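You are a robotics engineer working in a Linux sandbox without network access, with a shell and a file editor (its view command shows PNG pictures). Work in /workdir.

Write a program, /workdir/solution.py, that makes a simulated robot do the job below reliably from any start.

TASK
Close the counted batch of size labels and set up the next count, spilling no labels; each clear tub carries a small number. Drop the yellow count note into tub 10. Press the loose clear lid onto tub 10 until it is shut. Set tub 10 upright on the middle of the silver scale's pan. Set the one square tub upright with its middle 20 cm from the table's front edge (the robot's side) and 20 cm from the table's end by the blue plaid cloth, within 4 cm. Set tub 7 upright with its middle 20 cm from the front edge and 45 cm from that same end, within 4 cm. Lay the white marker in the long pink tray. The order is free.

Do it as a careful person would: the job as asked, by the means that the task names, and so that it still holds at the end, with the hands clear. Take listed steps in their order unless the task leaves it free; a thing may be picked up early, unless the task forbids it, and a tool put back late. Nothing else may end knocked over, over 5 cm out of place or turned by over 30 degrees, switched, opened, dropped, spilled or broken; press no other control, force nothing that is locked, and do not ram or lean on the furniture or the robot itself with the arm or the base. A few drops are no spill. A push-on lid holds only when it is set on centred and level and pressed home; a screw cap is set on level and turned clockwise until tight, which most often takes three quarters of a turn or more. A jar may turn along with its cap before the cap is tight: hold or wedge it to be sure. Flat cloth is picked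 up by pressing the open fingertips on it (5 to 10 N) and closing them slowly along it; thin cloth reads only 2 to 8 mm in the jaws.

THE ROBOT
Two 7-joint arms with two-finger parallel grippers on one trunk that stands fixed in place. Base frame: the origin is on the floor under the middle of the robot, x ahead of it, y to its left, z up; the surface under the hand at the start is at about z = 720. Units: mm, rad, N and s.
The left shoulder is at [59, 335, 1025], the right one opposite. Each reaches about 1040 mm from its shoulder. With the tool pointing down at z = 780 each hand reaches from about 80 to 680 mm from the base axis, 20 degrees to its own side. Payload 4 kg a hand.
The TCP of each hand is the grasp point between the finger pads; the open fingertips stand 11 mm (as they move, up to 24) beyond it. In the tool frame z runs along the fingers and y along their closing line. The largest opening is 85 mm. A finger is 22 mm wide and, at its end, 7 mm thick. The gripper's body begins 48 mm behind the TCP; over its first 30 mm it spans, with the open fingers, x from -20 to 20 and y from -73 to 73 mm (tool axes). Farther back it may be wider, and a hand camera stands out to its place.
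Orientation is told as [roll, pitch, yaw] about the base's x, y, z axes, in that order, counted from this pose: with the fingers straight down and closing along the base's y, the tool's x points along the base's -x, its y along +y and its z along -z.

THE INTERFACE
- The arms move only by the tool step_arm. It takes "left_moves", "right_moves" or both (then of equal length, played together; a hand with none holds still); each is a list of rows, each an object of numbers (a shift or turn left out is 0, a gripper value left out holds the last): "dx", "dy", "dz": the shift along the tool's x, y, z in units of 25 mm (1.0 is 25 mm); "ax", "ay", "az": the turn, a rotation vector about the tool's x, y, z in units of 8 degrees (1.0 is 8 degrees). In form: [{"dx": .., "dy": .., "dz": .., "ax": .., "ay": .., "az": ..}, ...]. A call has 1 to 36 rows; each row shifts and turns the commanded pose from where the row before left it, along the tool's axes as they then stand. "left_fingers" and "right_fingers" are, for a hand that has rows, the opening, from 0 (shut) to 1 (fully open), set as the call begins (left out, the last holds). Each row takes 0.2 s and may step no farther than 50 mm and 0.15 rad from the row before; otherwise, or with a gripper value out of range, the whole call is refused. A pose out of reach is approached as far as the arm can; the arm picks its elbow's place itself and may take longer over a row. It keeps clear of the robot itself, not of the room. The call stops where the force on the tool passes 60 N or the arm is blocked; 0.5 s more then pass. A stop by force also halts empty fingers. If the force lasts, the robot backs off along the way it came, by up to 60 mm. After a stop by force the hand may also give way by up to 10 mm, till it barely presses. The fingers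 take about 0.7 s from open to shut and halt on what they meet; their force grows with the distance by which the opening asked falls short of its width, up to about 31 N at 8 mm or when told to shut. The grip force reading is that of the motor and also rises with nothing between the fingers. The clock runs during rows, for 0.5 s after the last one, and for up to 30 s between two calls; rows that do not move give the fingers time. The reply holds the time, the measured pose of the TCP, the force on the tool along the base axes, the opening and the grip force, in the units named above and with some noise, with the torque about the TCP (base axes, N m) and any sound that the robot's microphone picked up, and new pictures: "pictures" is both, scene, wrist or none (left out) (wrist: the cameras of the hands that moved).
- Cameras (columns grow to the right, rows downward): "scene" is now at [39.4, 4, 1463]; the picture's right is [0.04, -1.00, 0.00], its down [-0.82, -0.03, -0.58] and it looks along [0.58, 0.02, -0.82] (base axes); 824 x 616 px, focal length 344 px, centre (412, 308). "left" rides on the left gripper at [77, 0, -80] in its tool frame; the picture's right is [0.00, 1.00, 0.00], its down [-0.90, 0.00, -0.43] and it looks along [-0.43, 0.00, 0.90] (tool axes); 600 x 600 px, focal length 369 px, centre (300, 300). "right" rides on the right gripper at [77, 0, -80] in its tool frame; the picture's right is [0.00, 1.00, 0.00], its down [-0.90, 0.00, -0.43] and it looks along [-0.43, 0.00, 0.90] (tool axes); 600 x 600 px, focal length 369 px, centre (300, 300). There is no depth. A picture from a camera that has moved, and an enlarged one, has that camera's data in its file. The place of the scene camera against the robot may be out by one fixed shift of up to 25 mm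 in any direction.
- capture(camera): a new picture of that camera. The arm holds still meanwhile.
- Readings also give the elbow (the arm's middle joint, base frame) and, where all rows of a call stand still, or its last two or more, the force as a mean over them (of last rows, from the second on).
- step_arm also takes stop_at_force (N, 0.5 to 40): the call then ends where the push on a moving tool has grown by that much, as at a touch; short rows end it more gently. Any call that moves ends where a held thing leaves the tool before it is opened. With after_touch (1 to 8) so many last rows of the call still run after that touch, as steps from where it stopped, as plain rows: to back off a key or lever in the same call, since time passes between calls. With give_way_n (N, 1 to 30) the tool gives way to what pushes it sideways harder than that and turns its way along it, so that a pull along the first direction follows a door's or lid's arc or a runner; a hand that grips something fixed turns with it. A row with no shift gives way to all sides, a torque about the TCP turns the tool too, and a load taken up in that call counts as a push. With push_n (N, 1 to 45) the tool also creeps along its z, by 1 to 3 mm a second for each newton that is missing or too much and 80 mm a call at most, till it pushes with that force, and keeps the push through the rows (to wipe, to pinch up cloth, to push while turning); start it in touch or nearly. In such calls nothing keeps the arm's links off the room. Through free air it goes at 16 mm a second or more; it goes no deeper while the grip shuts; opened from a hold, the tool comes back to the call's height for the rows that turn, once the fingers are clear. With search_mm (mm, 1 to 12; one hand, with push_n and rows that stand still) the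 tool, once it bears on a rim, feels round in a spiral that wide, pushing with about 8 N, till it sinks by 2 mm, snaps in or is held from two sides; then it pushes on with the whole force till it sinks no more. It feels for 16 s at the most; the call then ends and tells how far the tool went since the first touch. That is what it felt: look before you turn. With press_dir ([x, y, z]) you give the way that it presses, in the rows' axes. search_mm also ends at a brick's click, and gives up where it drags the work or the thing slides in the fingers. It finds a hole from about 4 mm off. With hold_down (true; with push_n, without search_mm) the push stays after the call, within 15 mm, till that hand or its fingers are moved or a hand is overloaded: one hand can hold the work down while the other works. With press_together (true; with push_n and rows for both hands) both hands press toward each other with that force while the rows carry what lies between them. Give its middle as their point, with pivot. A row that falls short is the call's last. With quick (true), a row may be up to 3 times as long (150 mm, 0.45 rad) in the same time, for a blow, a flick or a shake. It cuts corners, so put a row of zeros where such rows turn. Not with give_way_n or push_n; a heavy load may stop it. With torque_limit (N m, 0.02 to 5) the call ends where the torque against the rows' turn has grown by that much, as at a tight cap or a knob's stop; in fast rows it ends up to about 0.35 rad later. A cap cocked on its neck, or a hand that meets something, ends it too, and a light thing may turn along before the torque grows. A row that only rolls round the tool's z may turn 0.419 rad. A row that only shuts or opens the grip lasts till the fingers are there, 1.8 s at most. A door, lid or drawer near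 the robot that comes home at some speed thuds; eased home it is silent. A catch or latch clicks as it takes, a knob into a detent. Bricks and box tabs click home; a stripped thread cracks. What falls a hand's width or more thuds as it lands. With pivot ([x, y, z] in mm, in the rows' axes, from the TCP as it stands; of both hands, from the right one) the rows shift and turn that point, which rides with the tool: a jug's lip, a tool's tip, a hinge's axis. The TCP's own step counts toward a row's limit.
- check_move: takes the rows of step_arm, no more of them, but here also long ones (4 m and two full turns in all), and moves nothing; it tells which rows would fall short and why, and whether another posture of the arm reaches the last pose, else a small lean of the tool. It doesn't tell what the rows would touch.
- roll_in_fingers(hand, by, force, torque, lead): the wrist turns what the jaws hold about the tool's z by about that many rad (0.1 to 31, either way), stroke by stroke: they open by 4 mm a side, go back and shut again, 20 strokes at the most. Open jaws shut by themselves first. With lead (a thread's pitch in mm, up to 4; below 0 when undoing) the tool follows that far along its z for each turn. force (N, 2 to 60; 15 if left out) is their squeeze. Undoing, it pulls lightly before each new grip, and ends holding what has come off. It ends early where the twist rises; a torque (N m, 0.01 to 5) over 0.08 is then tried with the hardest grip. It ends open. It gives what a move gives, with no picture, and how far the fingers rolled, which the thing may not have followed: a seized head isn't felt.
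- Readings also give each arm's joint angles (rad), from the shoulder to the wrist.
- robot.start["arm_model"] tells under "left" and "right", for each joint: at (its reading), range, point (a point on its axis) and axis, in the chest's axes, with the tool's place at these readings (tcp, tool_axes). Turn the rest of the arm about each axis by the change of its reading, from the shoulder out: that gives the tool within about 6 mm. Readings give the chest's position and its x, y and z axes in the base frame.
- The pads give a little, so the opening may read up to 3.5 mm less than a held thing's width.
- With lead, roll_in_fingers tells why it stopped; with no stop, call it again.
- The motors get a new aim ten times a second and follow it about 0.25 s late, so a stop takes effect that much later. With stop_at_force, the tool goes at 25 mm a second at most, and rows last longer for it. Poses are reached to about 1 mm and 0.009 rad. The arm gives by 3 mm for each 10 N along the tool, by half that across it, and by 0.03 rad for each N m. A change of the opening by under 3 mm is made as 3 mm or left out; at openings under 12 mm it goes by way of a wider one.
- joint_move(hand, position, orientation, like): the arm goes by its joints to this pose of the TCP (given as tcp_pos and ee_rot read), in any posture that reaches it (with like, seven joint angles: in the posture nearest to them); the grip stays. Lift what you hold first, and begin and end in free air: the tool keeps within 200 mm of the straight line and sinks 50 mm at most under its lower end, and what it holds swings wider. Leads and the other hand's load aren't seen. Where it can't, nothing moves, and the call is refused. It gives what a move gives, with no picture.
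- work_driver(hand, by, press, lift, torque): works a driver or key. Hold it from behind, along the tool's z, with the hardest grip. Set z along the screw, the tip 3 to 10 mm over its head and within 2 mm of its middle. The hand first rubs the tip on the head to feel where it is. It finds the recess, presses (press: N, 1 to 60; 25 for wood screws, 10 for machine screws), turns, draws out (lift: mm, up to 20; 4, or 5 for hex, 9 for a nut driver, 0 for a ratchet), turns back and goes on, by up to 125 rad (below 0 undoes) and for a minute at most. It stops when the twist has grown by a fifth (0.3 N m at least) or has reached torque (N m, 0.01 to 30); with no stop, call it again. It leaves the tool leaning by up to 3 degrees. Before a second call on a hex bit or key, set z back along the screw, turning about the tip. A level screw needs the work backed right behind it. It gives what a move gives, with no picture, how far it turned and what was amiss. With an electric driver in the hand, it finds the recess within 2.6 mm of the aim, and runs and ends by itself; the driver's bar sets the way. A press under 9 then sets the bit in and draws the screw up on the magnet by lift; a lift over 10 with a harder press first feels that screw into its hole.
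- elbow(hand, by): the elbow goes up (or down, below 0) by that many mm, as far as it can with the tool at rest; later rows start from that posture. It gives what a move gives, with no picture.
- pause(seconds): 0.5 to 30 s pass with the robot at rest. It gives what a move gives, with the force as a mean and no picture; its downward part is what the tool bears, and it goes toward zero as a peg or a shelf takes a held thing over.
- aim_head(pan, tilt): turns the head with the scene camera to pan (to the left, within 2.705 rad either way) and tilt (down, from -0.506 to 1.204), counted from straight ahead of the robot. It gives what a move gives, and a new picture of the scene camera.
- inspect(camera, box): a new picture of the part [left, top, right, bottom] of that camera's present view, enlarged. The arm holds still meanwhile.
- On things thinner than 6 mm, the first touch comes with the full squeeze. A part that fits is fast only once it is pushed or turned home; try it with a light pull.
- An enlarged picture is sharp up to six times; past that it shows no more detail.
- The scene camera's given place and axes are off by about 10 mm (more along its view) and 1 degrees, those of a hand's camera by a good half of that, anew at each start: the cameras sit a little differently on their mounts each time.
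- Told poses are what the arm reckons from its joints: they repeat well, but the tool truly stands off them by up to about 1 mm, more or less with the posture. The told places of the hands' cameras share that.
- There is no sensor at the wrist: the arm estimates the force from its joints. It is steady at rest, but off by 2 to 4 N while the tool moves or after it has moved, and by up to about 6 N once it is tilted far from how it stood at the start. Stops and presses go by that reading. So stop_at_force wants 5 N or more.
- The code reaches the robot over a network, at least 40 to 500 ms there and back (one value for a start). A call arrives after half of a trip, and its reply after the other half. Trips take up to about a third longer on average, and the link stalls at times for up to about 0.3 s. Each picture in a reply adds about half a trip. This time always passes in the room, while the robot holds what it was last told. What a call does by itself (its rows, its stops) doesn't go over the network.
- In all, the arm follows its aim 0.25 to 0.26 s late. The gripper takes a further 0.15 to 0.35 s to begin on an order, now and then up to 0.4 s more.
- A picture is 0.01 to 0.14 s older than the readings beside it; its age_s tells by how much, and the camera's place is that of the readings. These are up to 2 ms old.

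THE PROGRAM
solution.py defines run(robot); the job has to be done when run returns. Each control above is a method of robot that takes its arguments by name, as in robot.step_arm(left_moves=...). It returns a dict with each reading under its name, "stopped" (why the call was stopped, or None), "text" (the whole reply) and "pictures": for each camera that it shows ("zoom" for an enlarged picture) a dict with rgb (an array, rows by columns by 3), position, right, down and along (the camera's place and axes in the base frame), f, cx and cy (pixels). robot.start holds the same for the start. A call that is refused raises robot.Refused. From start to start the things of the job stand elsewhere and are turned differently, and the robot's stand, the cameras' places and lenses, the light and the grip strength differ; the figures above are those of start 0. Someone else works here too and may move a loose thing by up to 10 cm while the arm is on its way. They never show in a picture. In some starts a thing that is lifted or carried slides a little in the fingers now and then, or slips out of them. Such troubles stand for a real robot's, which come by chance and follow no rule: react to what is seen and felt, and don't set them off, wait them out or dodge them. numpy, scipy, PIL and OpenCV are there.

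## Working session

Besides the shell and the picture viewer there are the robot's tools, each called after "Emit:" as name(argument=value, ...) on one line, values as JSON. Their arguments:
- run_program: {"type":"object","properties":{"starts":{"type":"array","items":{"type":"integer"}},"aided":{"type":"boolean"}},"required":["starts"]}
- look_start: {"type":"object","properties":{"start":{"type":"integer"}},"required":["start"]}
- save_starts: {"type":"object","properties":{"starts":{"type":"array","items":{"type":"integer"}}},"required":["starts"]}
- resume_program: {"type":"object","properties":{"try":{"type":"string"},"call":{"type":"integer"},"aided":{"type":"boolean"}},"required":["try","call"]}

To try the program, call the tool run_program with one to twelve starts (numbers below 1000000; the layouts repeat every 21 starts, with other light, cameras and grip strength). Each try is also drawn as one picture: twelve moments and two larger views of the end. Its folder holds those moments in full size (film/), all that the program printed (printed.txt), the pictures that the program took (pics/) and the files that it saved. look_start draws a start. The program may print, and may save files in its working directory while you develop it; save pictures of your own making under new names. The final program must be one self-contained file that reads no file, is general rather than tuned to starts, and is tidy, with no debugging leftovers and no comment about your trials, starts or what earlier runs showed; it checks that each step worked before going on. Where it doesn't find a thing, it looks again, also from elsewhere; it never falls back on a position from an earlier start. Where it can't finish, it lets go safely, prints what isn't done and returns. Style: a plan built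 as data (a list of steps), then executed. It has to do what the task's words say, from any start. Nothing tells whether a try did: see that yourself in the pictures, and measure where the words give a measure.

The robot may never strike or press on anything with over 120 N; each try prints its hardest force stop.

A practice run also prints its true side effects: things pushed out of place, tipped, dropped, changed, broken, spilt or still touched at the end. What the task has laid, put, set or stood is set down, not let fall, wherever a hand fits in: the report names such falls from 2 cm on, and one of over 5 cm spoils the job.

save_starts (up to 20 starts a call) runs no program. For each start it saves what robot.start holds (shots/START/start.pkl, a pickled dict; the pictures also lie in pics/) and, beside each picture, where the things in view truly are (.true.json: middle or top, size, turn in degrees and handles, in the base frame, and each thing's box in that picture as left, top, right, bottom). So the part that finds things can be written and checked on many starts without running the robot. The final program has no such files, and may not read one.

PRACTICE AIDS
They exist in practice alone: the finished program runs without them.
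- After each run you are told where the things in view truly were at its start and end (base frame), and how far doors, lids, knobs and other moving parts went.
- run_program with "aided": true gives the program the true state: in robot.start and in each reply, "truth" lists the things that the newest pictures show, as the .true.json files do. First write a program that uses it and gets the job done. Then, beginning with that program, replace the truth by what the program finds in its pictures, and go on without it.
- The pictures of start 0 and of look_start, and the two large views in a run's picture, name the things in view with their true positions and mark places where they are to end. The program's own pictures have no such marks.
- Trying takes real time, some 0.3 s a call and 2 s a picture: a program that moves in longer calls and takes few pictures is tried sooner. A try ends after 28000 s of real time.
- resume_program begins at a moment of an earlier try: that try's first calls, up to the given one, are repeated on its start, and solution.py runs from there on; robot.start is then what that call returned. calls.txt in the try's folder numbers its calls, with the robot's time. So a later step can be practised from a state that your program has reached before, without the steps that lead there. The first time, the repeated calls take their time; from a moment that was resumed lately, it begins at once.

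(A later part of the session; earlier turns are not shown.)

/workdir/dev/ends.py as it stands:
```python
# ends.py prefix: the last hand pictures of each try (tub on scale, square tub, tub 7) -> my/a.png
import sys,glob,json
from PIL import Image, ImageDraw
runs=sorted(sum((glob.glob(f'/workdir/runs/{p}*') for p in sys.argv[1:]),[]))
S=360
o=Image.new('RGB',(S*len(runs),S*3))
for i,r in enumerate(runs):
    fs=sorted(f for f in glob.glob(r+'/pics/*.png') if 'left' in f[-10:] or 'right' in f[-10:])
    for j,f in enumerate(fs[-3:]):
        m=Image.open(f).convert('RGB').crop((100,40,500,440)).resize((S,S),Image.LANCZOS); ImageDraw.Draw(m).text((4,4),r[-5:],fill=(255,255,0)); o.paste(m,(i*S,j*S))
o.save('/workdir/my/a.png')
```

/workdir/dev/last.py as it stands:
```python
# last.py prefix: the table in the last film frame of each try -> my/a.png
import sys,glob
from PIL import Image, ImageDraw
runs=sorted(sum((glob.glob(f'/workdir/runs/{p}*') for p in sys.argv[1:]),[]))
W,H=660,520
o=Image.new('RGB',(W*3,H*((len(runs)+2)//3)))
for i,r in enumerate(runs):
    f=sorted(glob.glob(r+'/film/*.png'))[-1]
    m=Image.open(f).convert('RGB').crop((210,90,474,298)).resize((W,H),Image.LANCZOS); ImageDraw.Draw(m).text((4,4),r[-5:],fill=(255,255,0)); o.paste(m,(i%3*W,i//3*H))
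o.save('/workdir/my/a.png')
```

Emit:
run_program(starts=[126005,126008,126018,126004,126010,126014])

```text
start 126005: the program ran to its end; ended at 1788 s after 806 calls; force stops 0; side effects: none; picture: runs/106_start126005/film.png
truly, at the start (base frame, mm): count note middle [540.0, 210.0, 721.0], its own corners [[511.0, 223.0, 722.0], [526.0, 182.0, 722.0], [569.0, 197.0, 720.0], [554.0, 238.0, 720.0]], 100% lying open; number 10 tub middle [495.0, -28.0, 749.0], turned -91.0 degrees; kitchen scale pan top [488.0, -350.0, 738.0], turned -90.0 degrees; marker pen middle [734.0, -42.0, 727.0], turned -37.0 degrees; pen tray top [625.0, -285.0, 724.0], turned -90.0 degrees; number 7 tub middle [828.0, -134.0, 742.0], turned -101.0 degrees; square number 8 tub middle [750.0, 156.0, 756.0], turned -90.0 degrees; xxxl size label middle [697.0, 193.0, 727.0], its own corners [[703.0, 206.0, 725.0], [689.0, 204.0, 725.0], [692.0, 180.0, 727.0], [706.0, 182.0, 728.0]], 100% lying open; xxxl size label middle [700.0, 164.0, 729.0], its own corners [[709.0, 174.0, 730.0], [695.0, 177.0, 729.0], [691.0, 153.0, 728.0], [704.0, 151.0, 730.0]], 100% lying open; xxxl size label middle [692.0, 132.0, 728.0], its own corners [[698.0, 144.0, 730.0], [686.0, 143.0, 725.0], [685.0, 120.0, 726.0], [698.0, 120.0, 733.0]], 100% lying open; tub lid middle [500.0, -170.0, 723.0], turned -90.0 degrees; xxxl size label middle [705.0, 186.0, 730.0], its own corners [[709.0, 172.0, 731.0], [718.0, 182.0, 733.0], [702.0, 199.0, 728.0], [692.0, 189.0, 728.0]], 100% lying open; xxxl size label middle [700.0, 182.0, 726.0], its own corners [[712.0, 174.0, 726.0], [699.0, 169.0, 728.0], [689.0, 190.0, 725.0], [702.0, 196.0, 726.0]], 100% lying open; xxxl size label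 middle [707.0, 158.0, 731.0], its own corners [[699.0, 147.0, 732.0], [693.0, 159.0, 732.0], [715.0, 169.0, 730.0], [721.0, 156.0, 730.0]], 100% lying open; xxl size label middle [701.0, 148.0, 727.0], its own corners [[703.0, 134.0, 726.0], [690.0, 140.0, 725.0], [699.0, 162.0, 728.0], [712.0, 156.0, 728.0]], 100% lying open; kitchen scale middle [470.0, -350.0, 729.0], turned -90.0 degrees
truly, at the end (base frame, mm): count note middle [452.0, -358.0, 772.0], its own corners [[464.0, -330.0, 781.0], [424.0, -348.0, 784.0], [440.0, -386.0, 763.0], [480.0, -368.0, 761.0]], 100% lying open; number 10 tub middle [489.0, -349.0, 767.0], turned -90.0 degrees; kitchen scale pan top [488.0, -350.0, 738.0], turned -90.0 degrees; marker pen middle [625.0, -287.0, 731.0], turned 0.0 degrees; pen tray top [625.0, -285.0, 724.0], turned -90.0 degrees; number 7 tub middle [531.0, 1.0, 742.0], turned -101.0 degrees; square number 8 tub middle [532.0, 250.0, 756.0], turned -90.0 degrees; tub lid middle [489.0, -350.0, 796.0], turned -90.0 degrees; kitchen scale tare button middle [384.0, -405.0, 739.0], slid to -0.0 (shut 0.0, open 2.0); kitchen scale middle [470.0, -350.0, 729.0], turned -90.0 degrees; xxxl size label middle [496.0, 299.0, 728.0], its own corners [[486.0, 308.0, 727.0], [483.0, 295.0, 728.0], [506.0, 290.0, 729.0], [509.0, 304.0, 728.0]], 100% lying open; xxxl size label middle [514.0, 304.0, 729.0], its own corners [[501.0, 310.0, 729.0], [502.0, 296.0, 730.0], [526.0, 298.0, 728.0], [525.0, 312.0, 727.0]], 100% lying open; xxxl size label middle [480.0, 286.0, 727.0], its own corners [[485.0, 299.0, 725.0], [471.0, 297.0, 725.0], [475.0, 273.0, 727.0], [489.0, 276.0, 728.0]], 100% lying open; xxxl size label middle [509.0, 290.0, 730.0], its own corners [[523.0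, 289.0, 730.0], [515.0, 278.0, 729.0], [495.0, 291.0, 731.0], [503.0, 303.0, 732.0]], 100% lying open; xxxl size label middle [501.0, 292.0, 726.0], its own corners [[489.0, 299.0, 726.0], [489.0, 285.0, 726.0], [513.0, 284.0, 726.0], [513.0, 298.0, 726.0]], 100% lying open; xxxl size label middle [487.0, 280.0, 730.0], its own corners [[490.0, 267.0, 731.0], [500.0, 277.0, 732.0], [483.0, 293.0, 728.0], [473.0, 284.0, 728.0]], 100% lying open
truly, parts that move: kitchen scale tare button slides from 0 (shut) to 2 (open) mm: -0 at the start, -0 to -0 on the way, -0 at the end
All steps are done.

start 126008: the program ran to its end; ended at 739 s after 384 calls; force stops 0; side effects: none; picture: runs/106_start126008/film.png
truly, at the start (base frame, mm): count note middle [590.0, 310.0, 721.0], its own corners [[561.0, 323.0, 722.0], [576.0, 281.0, 722.0], [619.0, 297.0, 720.0], [604.0, 338.0, 720.0]], 100% lying open; number 10 tub middle [487.0, 70.0, 749.0], turned 99.0 degrees; kitchen scale pan top [538.0, -250.0, 738.0], turned -90.0 degrees; marker pen middle [784.0, 58.0, 727.0], turned -37.0 degrees; pen tray top [675.0, -185.0, 724.0], turned -90.0 degrees; number 7 tub middle [878.0, -34.0, 742.0], turned -101.0 degrees; square number 8 tub middle [800.0, 256.0, 756.0], turned -90.0 degrees; tub lid middle [550.0, -70.0, 723.0], turned -90.0 degrees; kitchen scale middle [520.0, -250.0, 729.0], turned -90.0 degrees; kitchen scale tare button middle [434.0, -305.0, 739.0], slid to -0.0 (shut 0.0, open 2.0); xxxl size label middle [742.0, 232.0, 728.0], its own corners [[749.0, 244.0, 730.0], [736.0, 243.0, 725.0], [735.0, 220.0, 726.0], [748.0, 220.0, 733.0]], 100% lying open; xxxl size label middle [750.0, 264.0, 729.0], its own corners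 [[759.0, 274.0, 730.0], [745.0, 277.0, 729.0], [741.0, 253.0, 728.0], [754.0, 251.0, 730.0]], 100% lying open; xxxl size label middle [748.0, 224.0, 729.0], its own corners [[744.0, 237.0, 727.0], [757.0, 235.0, 731.0], [753.0, 211.0, 731.0], [740.0, 213.0, 728.0]], 100% lying open; xxxl size label middle [748.0, 293.0, 727.0], its own corners [[753.0, 306.0, 725.0], [739.0, 304.0, 725.0], [742.0, 280.0, 727.0], [756.0, 282.0, 728.0]], 100% lying open; xxl size label middle [751.0, 248.0, 727.0], its own corners [[753.0, 234.0, 726.0], [740.0, 240.0, 725.0], [749.0, 262.0, 728.0], [762.0, 256.0, 728.0]], 100% lying open; xxxl size label middle [757.0, 258.0, 731.0], its own corners [[749.0, 247.0, 732.0], [743.0, 259.0, 732.0], [765.0, 269.0, 730.0], [771.0, 256.0, 730.0]], 100% lying open
truly, at the end (base frame, mm): count note middle [498.0, -290.0, 763.0], its own corners [[476.0, -281.0, 743.0], [475.0, -293.0, 785.0], [521.0, -296.0, 784.0], [520.0, -284.0, 742.0]], 40% lying open; number 10 tub middle [537.0, -252.0, 767.0], turned 89.0 degrees; kitchen scale pan top [538.0, -250.0, 738.0], turned -90.0 degrees; marker pen middle [677.0, -189.0, 731.0], turned 0.0 degrees; pen tray top [675.0, -185.0, 724.0], turned -90.0 degrees; number 7 tub middle [579.0, 101.0, 742.0], turned -101.0 degrees; square number 8 tub middle [583.0, 349.0, 756.0], turned -90.0 degrees; xxxl size label middle [531.0, 386.0, 727.0], its own corners [[536.0, 399.0, 725.0], [522.0, 396.0, 725.0], [526.0, 373.0, 727.0], [540.0, 375.0, 728.0]], 100% lying open; xxxl size label middle [548.0, 399.0, 728.0], its own corners [[537.0, 408.0, 727.0], [534.0, 394.0, 728.0], [558.0, 390.0, 729.0], [561.0, 403.0, 728.0]], 100% lying open; xxxl size label middle [537.0, 380.0, 730.0], its own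 corners [[541.0, 366.0, 731.0], [551.0, 377.0, 732.0], [534.0, 393.0, 728.0], [524.0, 383.0, 728.0]], 100% lying open; kitchen scale tare button middle [434.0, -305.0, 739.0], slid to -0.0 (shut 0.0, open 2.0); xxxl size label middle [534.0, 375.0, 726.0], its own corners [[546.0, 367.0, 726.0], [533.0, 361.0, 728.0], [523.0, 383.0, 725.0], [535.0, 389.0, 726.0]], 100% lying open; xxxl size label middle [565.0, 404.0, 729.0], its own corners [[553.0, 410.0, 729.0], [554.0, 396.0, 730.0], [578.0, 397.0, 728.0], [577.0, 411.0, 727.0]], 100% lying open; xxxl size label middle [552.0, 391.0, 726.0], its own corners [[540.0, 398.0, 726.0], [540.0, 384.0, 726.0], [564.0, 384.0, 726.0], [564.0, 398.0, 726.0]], 100% lying open; xxxl size label middle [547.0, 377.0, 729.0], its own corners [[556.0, 366.0, 729.0], [561.0, 380.0, 730.0], [538.0, 387.0, 728.0], [534.0, 373.0, 729.0]], 100% lying open; xxxl size label middle [561.0, 390.0, 730.0], its own corners [[575.0, 389.0, 730.0], [567.0, 377.0, 729.0], [547.0, 391.0, 731.0], [555.0, 402.0, 732.0]], 100% lying open
truly, parts that move: kitchen scale tare button slides from 0 (shut) to 2 (open) mm: -0 at the start, -0 to -0 on the way, -0 at the end
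All steps are done.

start 126018: the program ran to its end; ended at 919 s after 451 calls; force stops 0; side effects: none; picture: runs/106_start126018/film.png
truly, at the start (base frame, mm): count note middle [540.0, 310.0, 721.0], its own corners [[511.0, 323.0, 722.0], [526.0, 282.0, 722.0], [569.0, 297.0, 720.0], [554.0, 338.0, 720.0]], 100% lying open; number 10 tub middle [487.0, 102.0, 749.0], turned -87.0 degrees; kitchen scale pan top [488.0, -250.0, 738.0], turned -90.0 degrees; marker pen middle [734.0, 58.0, 727.0], turned -37.0 degrees; pen tray top [625.0, -185.0, 724.0], turned -90.0 degrees; number 7 tub middle [828.0, -34.0, 742.0], turned -101.0 degrees; work table top [715.0, -300.0, 720.0], turned -90.0 degrees; square number 8 tub middle [750.0, 256.0, 756.0], turned -90.0 degrees; tub lid middle [500.0, -70.0, 723.0], turned -90.0 degrees; kitchen scale middle [470.0, -250.0, 729.0], turned -90.0 degrees; kitchen scale tare button middle [384.0, -305.0, 739.0], slid to -0.0 (shut 0.0, open 2.0); long pink tray middle [625.0, -185.0, 725.0], turned -90.0 degrees; count slip middle [626.0, -3.0, 724.0], its own corners [[615.0, 5.0, 725.0], [620.0, -16.0, 725.0], [638.0, -12.0, 725.0], [633.0, 10.0, 725.0]], 100% lying open; xxxl size label middle [692.0, 232.0, 728.0], its own corners [[699.0, 244.0, 730.0], [686.0, 243.0, 725.0], [685.0, 220.0, 726.0], [698.0, 220.0, 733.0]], 100% lying open; xxxl size label middle [700.0, 264.0, 729.0], its own corners [[709.0, 274.0, 730.0], [695.0, 277.0, 729.0], [691.0, 253.0, 728.0], [704.0, 251.0, 730.0]], 100% lying open; xxxl size label middle [698.0, 293.0, 727.0], its own corners [[703.0, 306.0, 725.0], [689.0, 304.0, 725.0], [692.0, 280.0, 727.0], [706.0, 282.0, 728.0]], 100% lying open
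truly, at the end (base frame, mm): count note middle [519.0, -254.0, 744.0], its own corners [[551.0, -256.0, 743.0], [518.0, -285.0, 742.0], [487.0, -251.0, 742.0], [520.0, -222.0, 742.0]], 100% lying open; number 10 tub middle [486.0, -251.0, 767.0], turned -90.0 degrees; kitchen scale pan top [488.0, -250.0, 738.0], turned -90.0 degrees; marker pen middle [622.0, -189.0, 731.0], turned 2.0 degrees; pen tray top [621.0, -185.0, 724.0], turned -89.0 degrees; number 7 tub middle [530.0, 103.0, 742.0], turned -100.0 degrees; work table top [715.0, -300.0, 720.0], turned -90.0 degrees; square number 8 tub middle [533.0, 349.0, 756.0], turned -90.0 degrees; xxxl size label middle [497.0, 399.0, 728.0], its own corners [[487.0, 408.0, 726.0], [484.0, 394.0, 727.0], [508.0, 389.0, 729.0], [511.0, 403.0, 728.0]], 100% lying open; xxxl size label middle [481.0, 386.0, 727.0], its own corners [[486.0, 398.0, 725.0], [472.0, 396.0, 725.0], [476.0, 373.0, 727.0], [490.0, 375.0, 728.0]], 100% lying open; xxxl size label middle [487.0, 380.0, 730.0], its own corners [[491.0, 366.0, 731.0], [500.0, 376.0, 732.0], [484.0, 393.0, 728.0], [474.0, 383.0, 728.0]], 100% lying open; xxxl size label middle [515.0, 403.0, 729.0], its own corners [[503.0, 410.0, 729.0], [504.0, 396.0, 730.0], [528.0, 397.0, 728.0], [527.0, 411.0, 727.0]], 100% lying open; xxxl size label middle [501.0, 394.0, 727.0], its own corners [[514.0, 388.0, 728.0], [502.0, 380.0, 727.0], [489.0, 401.0, 726.0], [501.0, 408.0, 726.0]], 100% lying open; xxxl size label middle [511.0, 389.0, 730.0], its own corners [[525.0, 388.0, 730.0], [516.0, 377.0, 729.0], [497.0, 391.0, 731.0], [505.0, 402.0, 732.0]], 100% lying open; xxxl size label middle [502.0, 390.0, 726.0], its own corners [[490.0, 398.0, 726.0], [490.0, 384.0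, 726.0], [514.0, 383.0, 726.0], [514.0, 397.0, 726.0]], 100% lying open; xxxl size label middle [484.0, 375.0, 726.0], its own corners [[495.0, 367.0, 726.0], [482.0, 361.0, 728.0], [472.0, 383.0, 725.0], [485.0, 389.0, 726.0]], 100% lying open
truly, parts that move: kitchen scale tare button slides from 0 (shut) to 2 (open) mm: -0 at the start, -0 to -0 on the way, -0 at the end
All steps are done.

start 126004: the program ran to its end; ended at 560 s after 314 calls; force stops 0; side effects: none; picture: runs/106_start126004/film.png
truly, at the start (base frame, mm): count note middle [540.0, 210.0, 721.0], its own corners [[511.0, 223.0, 722.0], [526.0, 182.0, 722.0], [569.0, 197.0, 720.0], [554.0, 238.0, 720.0]], 100% lying open; number 10 tub middle [564.0, 5.0, 749.0], turned 92.0 degrees; kitchen scale pan top [488.0, -350.0, 738.0], turned -90.0 degrees; marker pen middle [734.0, -42.0, 727.0], turned -37.0 degrees; pen tray top [626.0, -285.0, 724.0], turned -90.0 degrees; number 7 tub middle [828.0, -134.0, 742.0], turned -101.0 degrees; square number 8 tub middle [749.0, 157.0, 756.0], turned -90.0 degrees; tub lid middle [500.0, -170.0, 723.0], turned -90.0 degrees; kitchen scale middle [470.0, -350.0, 729.0], turned -90.0 degrees; long pink tray middle [626.0, -285.0, 725.0], turned -90.0 degrees; count slip middle [627.0, -103.0, 724.0], its own corners [[615.0, -95.0, 725.0], [620.0, -116.0, 725.0], [638.0, -111.0, 725.0], [633.0, -90.0, 725.0]], 100% lying open; tape tag middle [683.0, -90.0, 721.0], turned -72.0 degrees; kitchen scale tare button middle [384.0, -405.0, 739.0], slid to -0.0 (shut 0.0, open 2.0); eraser middle [754.0, -88.0, 723.0], turned -57.0 degrees; stray blank label middle [752.0, -58.0, 721.0], its own corners [[740.0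, -65.0, 721.0], [752.0, -72.0, 721.0], [764.0, -50.0, 721.0], [751.0, -44.0, 721.0]], 100% lying open; filled mailing bag middle [720.0, -463.0, 765.0]
truly, at the end (base frame, mm): count note middle [437.0, -367.0, 768.0], its own corners [[456.0, -368.0, 742.0], [423.0, -393.0, 756.0], [417.0, -365.0, 792.0], [450.0, -340.0, 778.0]], 66% lying open; number 10 tub middle [489.0, -352.0, 767.0], turned 91.0 degrees; kitchen scale pan top [488.0, -350.0, 738.0], turned -90.0 degrees; marker pen middle [628.0, -286.0, 731.0], turned 0.0 degrees; pen tray top [626.0, -285.0, 724.0], turned -90.0 degrees; number 7 tub middle [532.0, 0.0, 742.0], turned -101.0 degrees; square number 8 tub middle [534.0, 249.0, 756.0], turned -90.0 degrees; tub lid middle [489.0, -352.0, 795.0], turned -90.0 degrees; kitchen scale tare button middle [384.0, -405.0, 739.0], slid to -0.0 (shut 0.0, open 2.0); kitchen scale middle [470.0, -350.0, 729.0], turned -90.0 degrees; xxxl size label middle [503.0, 298.0, 728.0], its own corners [[493.0, 307.0, 726.0], [490.0, 293.0, 728.0], [514.0, 288.0, 729.0], [517.0, 302.0, 728.0]], 100% lying open; xxxl size label middle [522.0, 302.0, 729.0], its own corners [[510.0, 309.0, 730.0], [511.0, 295.0, 730.0], [535.0, 296.0, 728.0], [534.0, 310.0, 727.0]], 100% lying open; xxxl size label middle [507.0, 293.0, 727.0], its own corners [[520.0, 287.0, 728.0], [508.0, 279.0, 727.0], [495.0, 300.0, 726.0], [507.0, 307.0, 726.0]], 100% lying open; xxxl size label middle [487.0, 285.0, 727.0], its own corners [[492.0, 297.0, 725.0], [478.0, 295.0, 726.0], [482.0, 272.0, 727.0], [495.0, 274.0, 728.0]], 100% lying open; xxxl size label middle [494.0, 279.0, 730.0], its own corners [[497.0, 265.0, 731.0], [507.0, 275.0, 732.0], [490.0, 292.0, 728.0], [480.0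, 282.0, 728.0]], 100% lying open; xxxl size label middle [508.0, 290.0, 726.0], its own corners [[496.0, 297.0, 726.0], [496.0, 283.0, 726.0], [520.0, 283.0, 726.0], [520.0, 297.0, 726.0]], 100% lying open
truly, parts that move: kitchen scale tare button slides from 0 (shut) to 2 (open) mm: -0 at the start, -0 to -0 on the way, -0 at the end
All steps are done.

start 126010: the program ran to its end; ended at 1047 s after 536 calls; force stops 0; side effects: none; picture: runs/106_start126010/film.png
truly, at the start (base frame, mm): count note middle [490.0, 260.0, 721.0], its own corners [[461.0, 273.0, 722.0], [476.0, 232.0, 722.0], [519.0, 247.0, 720.0], [504.0, 288.0, 720.0]], 100% lying open; number 10 tub middle [390.0, 32.0, 749.0], turned -80.0 degrees; kitchen scale pan top [438.0, -300.0, 738.0], turned -90.0 degrees; marker pen middle [684.0, 8.0, 727.0], turned -37.0 degrees; pen tray top [575.0, -235.0, 724.0], turned -90.0 degrees; number 7 tub middle [778.0, -84.0, 742.0], turned -101.0 degrees; square number 8 tub middle [700.0, 206.0, 756.0], turned -90.0 degrees; xxxl size label middle [642.0, 182.0, 728.0], its own corners [[648.0, 194.0, 730.0], [636.0, 193.0, 725.0], [635.0, 170.0, 726.0], [648.0, 170.0, 733.0]], 100% lying open; xxxl size label middle [650.0, 214.0, 729.0], its own corners [[659.0, 224.0, 730.0], [645.0, 227.0, 729.0], [641.0, 203.0, 728.0], [654.0, 201.0, 730.0]], 100% lying open; xxxl size label middle [647.0, 243.0, 727.0], its own corners [[653.0, 256.0, 725.0], [639.0, 254.0, 725.0], [642.0, 230.0, 727.0], [656.0, 232.0, 728.0]], 100% lying open; xxxl size label middle [655.0, 236.0, 730.0], its own corners [[659.0, 222.0, 731.0], [668.0, 232.0, 733.0], [652.0, 249.0, 728.0], [642.0, 239.0, 728.0]], 100% lying open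; xxxl size label middle [657.0, 208.0, 731.0], its own corners [[649.0, 197.0, 732.0], [643.0, 209.0, 732.0], [665.0, 219.0, 730.0], [671.0, 206.0, 730.0]], 100% lying open; xxxl size label middle [648.0, 174.0, 729.0], its own corners [[644.0, 187.0, 727.0], [657.0, 185.0, 731.0], [653.0, 161.0, 731.0], [640.0, 163.0, 728.0]], 100% lying open; xxl size label middle [651.0, 198.0, 727.0], its own corners [[653.0, 184.0, 726.0], [640.0, 190.0, 725.0], [649.0, 212.0, 728.0], [662.0, 206.0, 728.0]], 100% lying open; xxxl size label middle [661.0, 207.0, 732.0], its own corners [[648.0, 205.0, 733.0], [657.0, 194.0, 734.0], [675.0, 210.0, 730.0], [665.0, 221.0, 731.0]], 100% lying open; xxxl size label middle [659.0, 199.0, 729.0], its own corners [[661.0, 185.0, 729.0], [649.0, 190.0, 729.0], [657.0, 213.0, 729.0], [670.0, 207.0, 729.0]], 100% lying open
truly, at the end (base frame, mm): count note middle [397.0, -274.0, 767.0], its own corners [[381.0, -293.0, 747.0], [416.0, -266.0, 742.0], [414.0, -257.0, 787.0], [379.0, -283.0, 791.0]], 31% lying open; number 10 tub middle [438.0, -302.0, 767.0], turned -90.0 degrees; kitchen scale pan top [438.0, -300.0, 738.0], turned -90.0 degrees; marker pen middle [572.0, -235.0, 731.0], turned 1.0 degrees; pen tray top [571.0, -235.0, 724.0], turned -90.0 degrees; number 7 tub middle [481.0, 47.0, 742.0], turned -100.0 degrees; square number 8 tub middle [484.0, 298.0, 756.0], turned -91.0 degrees; tub lid middle [438.0, -302.0, 795.0], turned -90.0 degrees; kitchen scale tare button middle [334.0, -355.0, 739.0], slid to -0.0 (shut 0.0, open 2.0); xxxl size label middle [466.0, 352.0, 729.0], its own corners [[454.0, 359.0, 729.0], [455.0, 345.0, 730.0], [479.0, 346.0, 728.0], [478.0, 360.0, 727.0]], 100% lying open; xxxl size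 label middle [449.0, 348.0, 728.0], its own corners [[438.0, 357.0, 726.0], [435.0, 344.0, 728.0], [459.0, 339.0, 729.0], [462.0, 352.0, 728.0]], 100% lying open; xxxl size label middle [462.0, 339.0, 730.0], its own corners [[476.0, 337.0, 730.0], [468.0, 326.0, 729.0], [448.0, 340.0, 731.0], [456.0, 351.0, 732.0]], 100% lying open; xxxl size label middle [485.0, 348.0, 730.0], its own corners [[497.0, 356.0, 729.0], [485.0, 362.0, 726.0], [473.0, 341.0, 730.0], [485.0, 335.0, 734.0]], 100% lying open; xxxl size label middle [432.0, 335.0, 727.0], its own corners [[437.0, 348.0, 725.0], [423.0, 346.0, 725.0], [427.0, 322.0, 727.0], [441.0, 324.0, 728.0]], 100% lying open; xxxl size label middle [453.0, 340.0, 726.0], its own corners [[441.0, 347.0, 726.0], [441.0, 333.0, 726.0], [465.0, 332.0, 726.0], [465.0, 346.0, 726.0]], 100% lying open; xxxl size label middle [496.0, 352.0, 729.0], its own corners [[506.0, 362.0, 727.0], [509.0, 349.0, 732.0], [486.0, 343.0, 731.0], [483.0, 355.0, 726.0]], 100% lying open
truly, parts that move: kitchen scale tare button slides from 0 (shut) to 2 (open) mm: -0 at the start, -0 to -0 on the way, -0 at the end
press the lid onto tub 10: what the right hand held has left its fingers
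All steps are done.

start 126014: the program ran to its end; ended at 771 s after 361 calls; force stops 0; side effects: none; picture: runs/106_start126014/film.png
truly, at the start (base frame, mm): count note middle [540.0, 260.0, 721.0], its own corners [[511.0, 273.0, 722.0], [526.0, 232.0, 722.0], [569.0, 247.0, 720.0], [554.0, 288.0, 720.0]], 100% lying open; number 10 tub middle [472.0, 47.0, 749.0], turned -92.0 degrees; kitchen scale pan top [488.0, -300.0, 738.0], turned -90.0 degrees; marker pen middle [734.0, 8.0, 727.0], turned -37.0 degrees; pen tray top [625.0, -235.0, 724.0], turned -90.0 degrees; number 7 tub middle [828.0, -84.0, 742.0], turned -101.0 degrees; square number 8 tub middle [750.0, 206.0, 756.0], turned -90.0 degrees; kitchen scale middle [470.0, -300.0, 729.0], turned -90.0 degrees; tub lid middle [500.0, -120.0, 723.0], turned -90.0 degrees; kitchen scale tare button middle [384.0, -355.0, 739.0], slid to -0.0 (shut 0.0, open 2.0); long pink tray middle [625.0, -235.0, 725.0], turned -90.0 degrees; xxxl size label middle [692.0, 182.0, 728.0], its own corners [[698.0, 194.0, 730.0], [686.0, 193.0, 725.0], [685.0, 170.0, 726.0], [698.0, 170.0, 733.0]], 100% lying open; xxxl size label middle [698.0, 174.0, 729.0], its own corners [[694.0, 187.0, 727.0], [707.0, 185.0, 731.0], [703.0, 161.0, 731.0], [690.0, 163.0, 728.0]], 100% lying open; xxxl size label middle [700.0, 214.0, 729.0], its own corners [[709.0, 224.0, 730.0], [695.0, 227.0, 729.0], [691.0, 203.0, 728.0], [704.0, 201.0, 730.0]], 100% lying open; xxl size label middle [701.0, 198.0, 727.0], its own corners [[703.0, 184.0, 726.0], [690.0, 190.0, 725.0], [699.0, 212.0, 728.0], [712.0, 206.0, 728.0]], 100% lying open; xxxl size label middle [707.0, 208.0, 731.0], its own corners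 [[699.0, 197.0, 732.0], [693.0, 209.0, 732.0], [715.0, 219.0, 730.0], [721.0, 206.0, 730.0]], 100% lying open
truly, at the end (base frame, mm): count note middle [423.0, -284.0, 767.0], its own corners [[418.0, -303.0, 791.0], [431.0, -310.0, 750.0], [428.0, -264.0, 742.0], [416.0, -258.0, 784.0]], 40% lying open; number 10 tub middle [488.0, -301.0, 767.0], turned -89.0 degrees; kitchen scale pan top [488.0, -300.0, 738.0], turned -90.0 degrees; marker pen middle [626.0, -235.0, 731.0], turned 0.0 degrees; pen tray top [624.0, -235.0, 724.0], turned -90.0 degrees; number 7 tub middle [531.0, 50.0, 742.0], turned -100.0 degrees; square number 8 tub middle [531.0, 299.0, 756.0], turned -90.0 degrees; tub lid middle [488.0, -301.0, 795.0], turned -90.0 degrees; kitchen scale tare button middle [384.0, -355.0, 739.0], slid to -0.0 (shut 0.0, open 2.0); xxxl size label middle [493.0, 348.0, 728.0], its own corners [[483.0, 357.0, 727.0], [480.0, 343.0, 728.0], [504.0, 339.0, 729.0], [506.0, 353.0, 728.0]], 100% lying open; xxxl size label middle [511.0, 353.0, 729.0], its own corners [[500.0, 361.0, 729.0], [499.0, 347.0, 730.0], [523.0, 346.0, 728.0], [523.0, 360.0, 727.0]], 100% lying open; xxxl size label middle [497.0, 344.0, 727.0], its own corners [[510.0, 337.0, 728.0], [498.0, 330.0, 727.0], [485.0, 350.0, 726.0], [497.0, 357.0, 726.0]], 100% lying open; xxxl size label middle [476.0, 334.0, 726.0], its own corners [[482.0, 347.0, 725.0], [468.0, 346.0, 725.0], [470.0, 322.0, 727.0], [484.0, 323.0, 728.0]], 100% lying open; xxxl size label middle [507.0, 341.0, 730.0], its own corners [[520.0, 341.0, 729.0], [513.0, 329.0, 729.0], [493.0, 341.0, 731.0], [500.0, 353.0, 731.0]], 100% lying open; xxxl size label middle [485.0, 328.0, 730.0], its own corners [[489.0,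 315.0, 731.0], [498.0, 325.0, 733.0], [482.0, 342.0, 728.0], [472.0, 332.0, 728.0]], 100% lying open; xxxl size label middle [493.0, 326.0, 729.0], its own corners [[502.0, 316.0, 729.0], [506.0, 329.0, 730.0], [484.0, 336.0, 728.0], [479.0, 323.0, 729.0]], 100% lying open
truly, parts that move: kitchen scale tare button slides from 0 (shut) to 2 (open) mm: -0 at the start, -0 to -0 on the way, -0 at the end
All steps are done.
```

```bash
cd /workdir && cmp solution.py dev/final_v5.py && echo same && python3 dev/ends.py 106 && cp my/a.png my/ends106.png && python3 dev/last.py 106 && cp my/a.png my/last106.png; python3 dev/loose.py 106; cp my/a.png my/loose106.png; ls
```

```text
same
6 runs 6 blobs
dev
my
pics
runs
shots
solution.py
start0
summ.py
```

View /workdir/my/ends106.png

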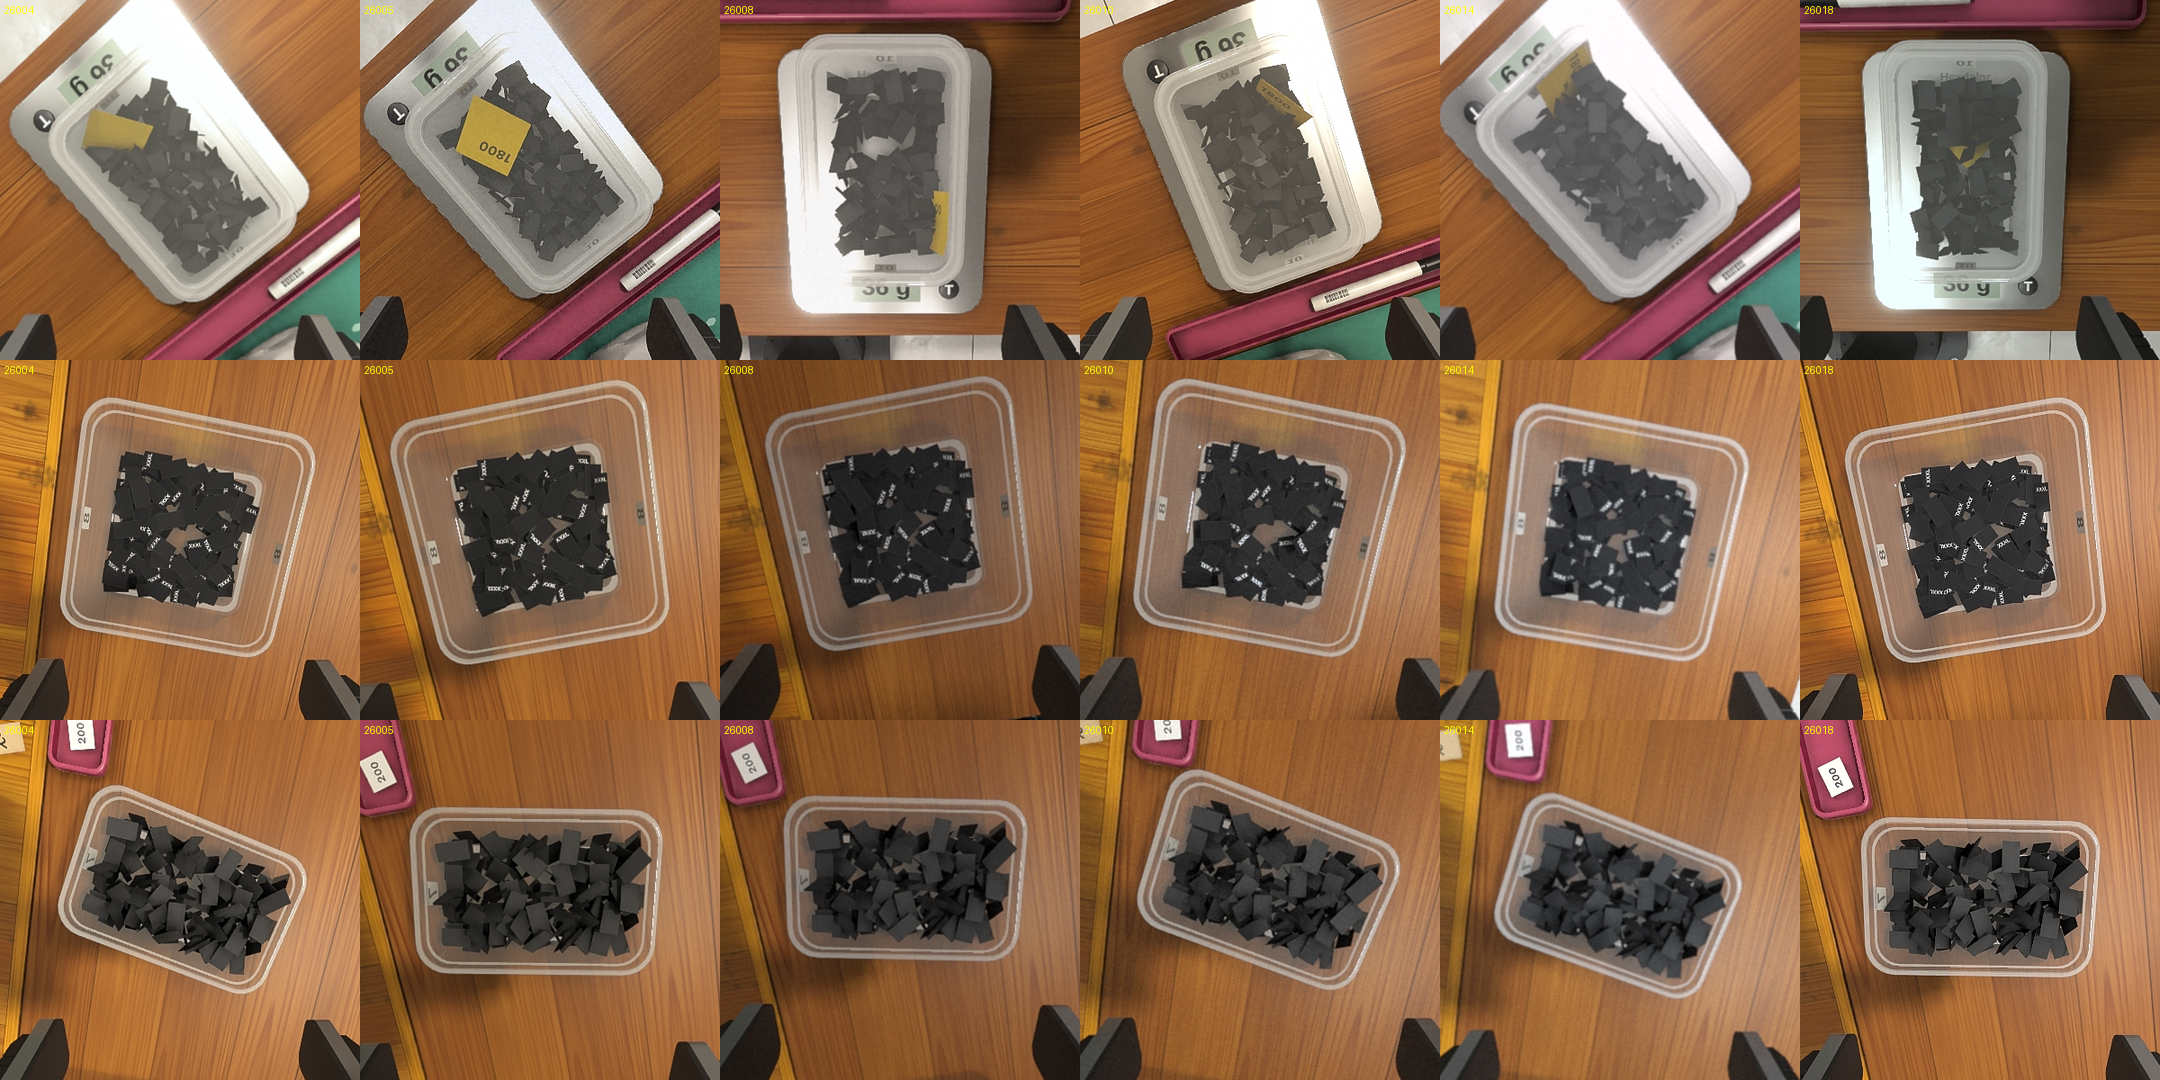

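View /workdir/my/last106.png

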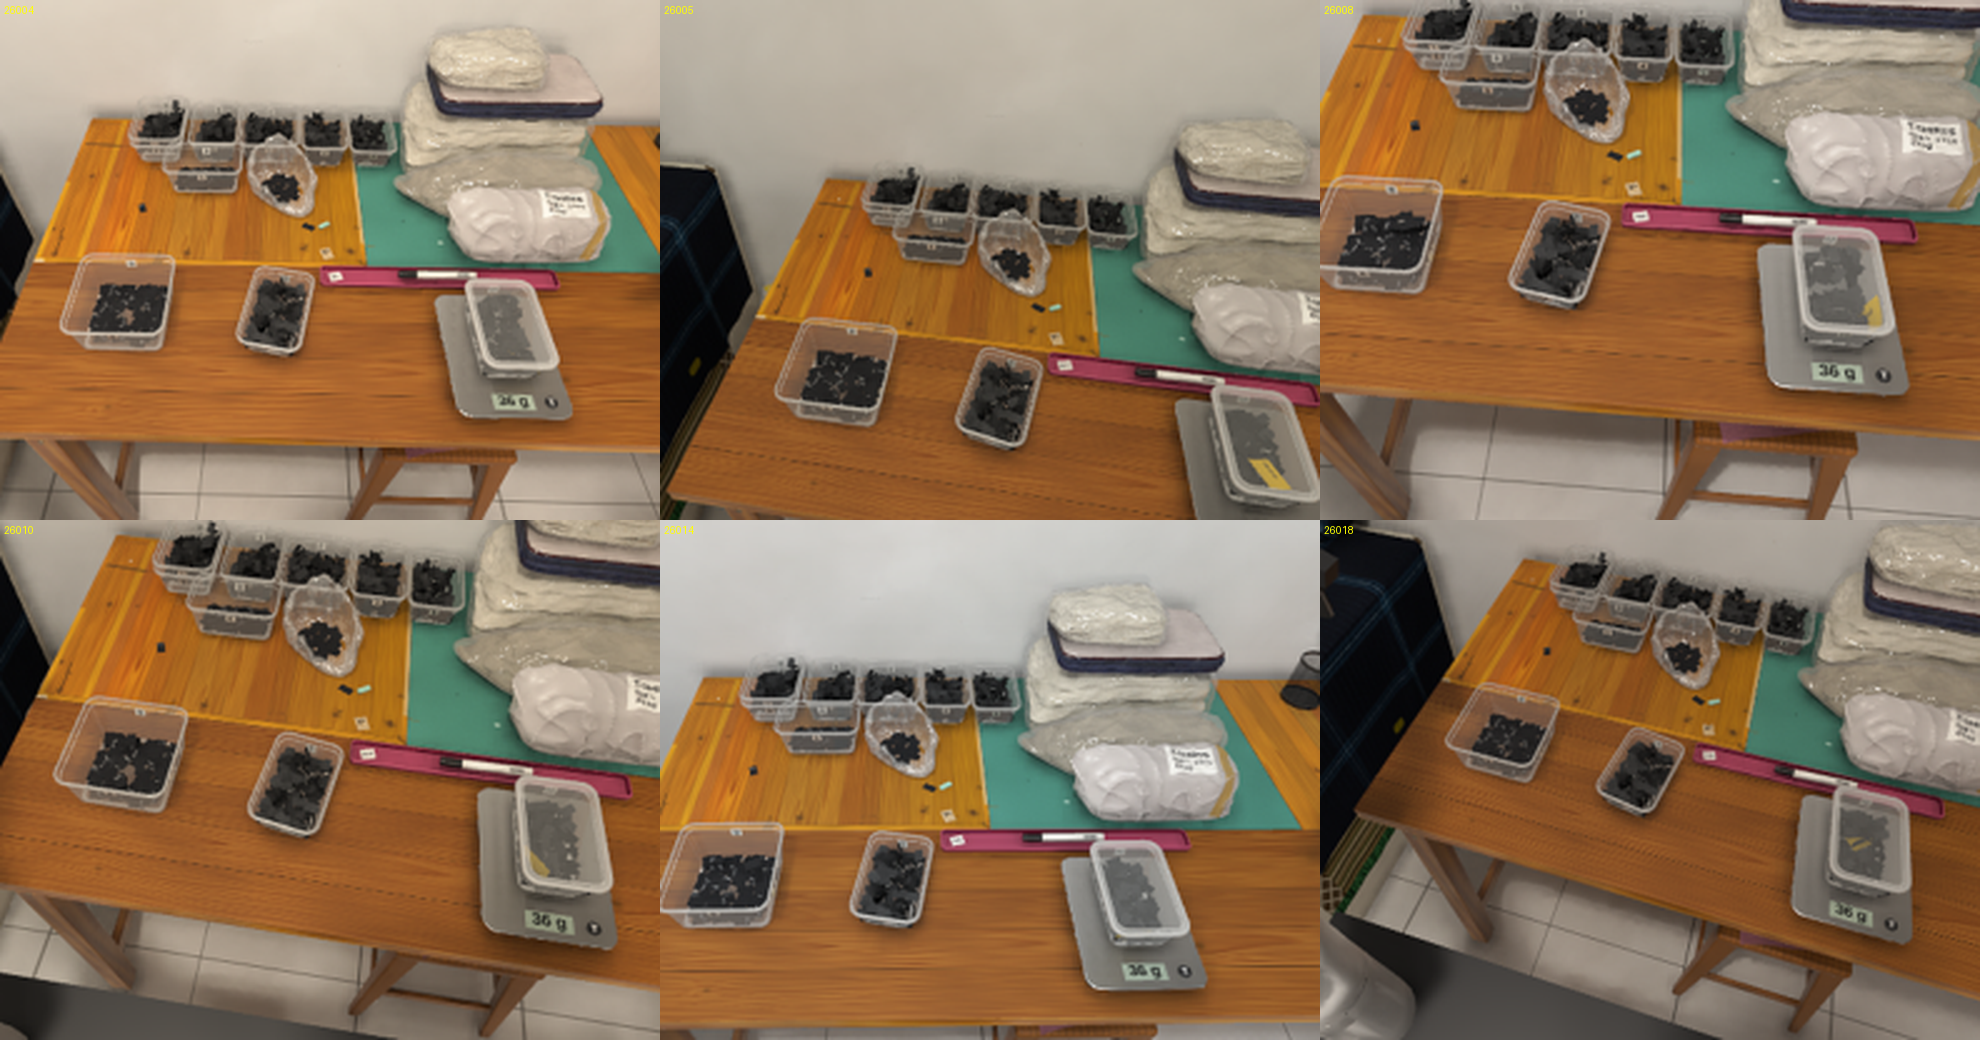

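View /workdir/my/loose106.png

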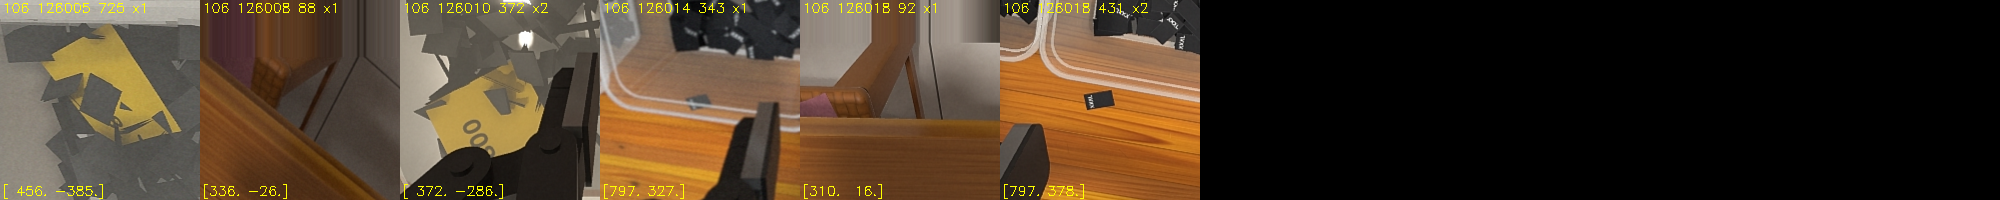

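```bash
cd /workdir && ls runs | tail -3; ls runs/*106*/; d=$(ls -d runs/*106*/*126005*); echo $d; cat $d/printed.txt | head -40; cut -c1-110 $d/calls.txt | awk 'NR%12==0' | head -80
```

```text
106_start126010
106_start126014
106_start126018
runs/106_start126004/:
calls.txt
film
film.png
pics
printed.txt
solution.py

runs/106_start126005/:
calls.txt
film
film.png
pics
printed.txt
solution.py

runs/106_start126008/:
calls.txt
film
film.png
pics
printed.txt
solution.py

runs/106_start126010/:
calls.txt
film
film.png
pics
printed.txt
solution.py

runs/106_start126014/:
calls.txt
film
film.png
pics
printed.txt
solution.py

runs/106_start126018/:
calls.txt
film
film.png
pics
printed.txt
solution.py
ls: cannot access 'runs/*106*/*126005*': No such file or directory
cat: /printed.txt: No such file or directory
cut: /calls.txt: No such file or directory
```

```bash
cd /workdir && d=runs/106_start126005; cat $d/printed.txt | head -40; cut -c1-120 $d/calls.txt | awk 'NR%12==0' | head -80; wc -l $d/calls.txt; ls $d/pics | grep png | wc -l
```

```text
All steps are done.
12 23.5 s step_arm
24 44.1 s capture
36 94.8 s step_arm
48 114.7 s step_arm
60 139.6 s joint_move
72 159.5 s inspect
84 190.8 s step_arm
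96 213.2 s step_arm
108 238.1 s step_arm
120 265.8 s pause
132 288.5 s capture
144 312.3 s step_arm
156 330.9 s step_arm
168 350.5 s pause
180 372.1 s step_arm
192 386.4 s step_arm
204 415.2 s joint_move
216 433.5 s step_arm
228 453.2 s step_arm
240 484.1 s pause
252 515.0 s pause
264 542.9 s pause
276 573.8 s pause
288 604.8 s pause
300 632.3 s pause
312 663.2 s pause
324 690.8 s step_arm
336 721.7 s pause
348 752.6 s pause
360 780.7 s pause
372 811.9 s pause
384 842.9 s pause
396 869.5 s capture
408 900.6 s capture
420 930.2 s step_arm
432 945.0 s step_arm
444 963.4 s step_arm
456 991.1 s pause
468 1022.1 s pause
480 1049.9 s pause
492 1080.9 s pause
504 1112.0 s pause
516 1139.9 s pause
528 1167.6 s step_arm
540 1198.5 s pause
552 1229.7 s pause
564 1256.4 s capture
576 1287.4 s capture
588 1318.3 s capture
600 1349.5 s pause
612 1380.4 s pause
624 1406.7 s step_arm
636 1431.6 s step_arm
648 1449.3 s capture
660 1480.4 s capture
672 1511.4 s capture
684 1542.5 s pause
696 1573.6 s pause
708 1600.2 s capture
720 1631.1 s capture
732 1662.1 s capture
744 1681.3 s capture
756 1701.2 s step_arm
768 1726.2 s joint_move
780 1747.9 s step_arm
792 1766.4 s capture
804 1783.4 s capture
806 runs/106_start126005/calls.txt
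311
```

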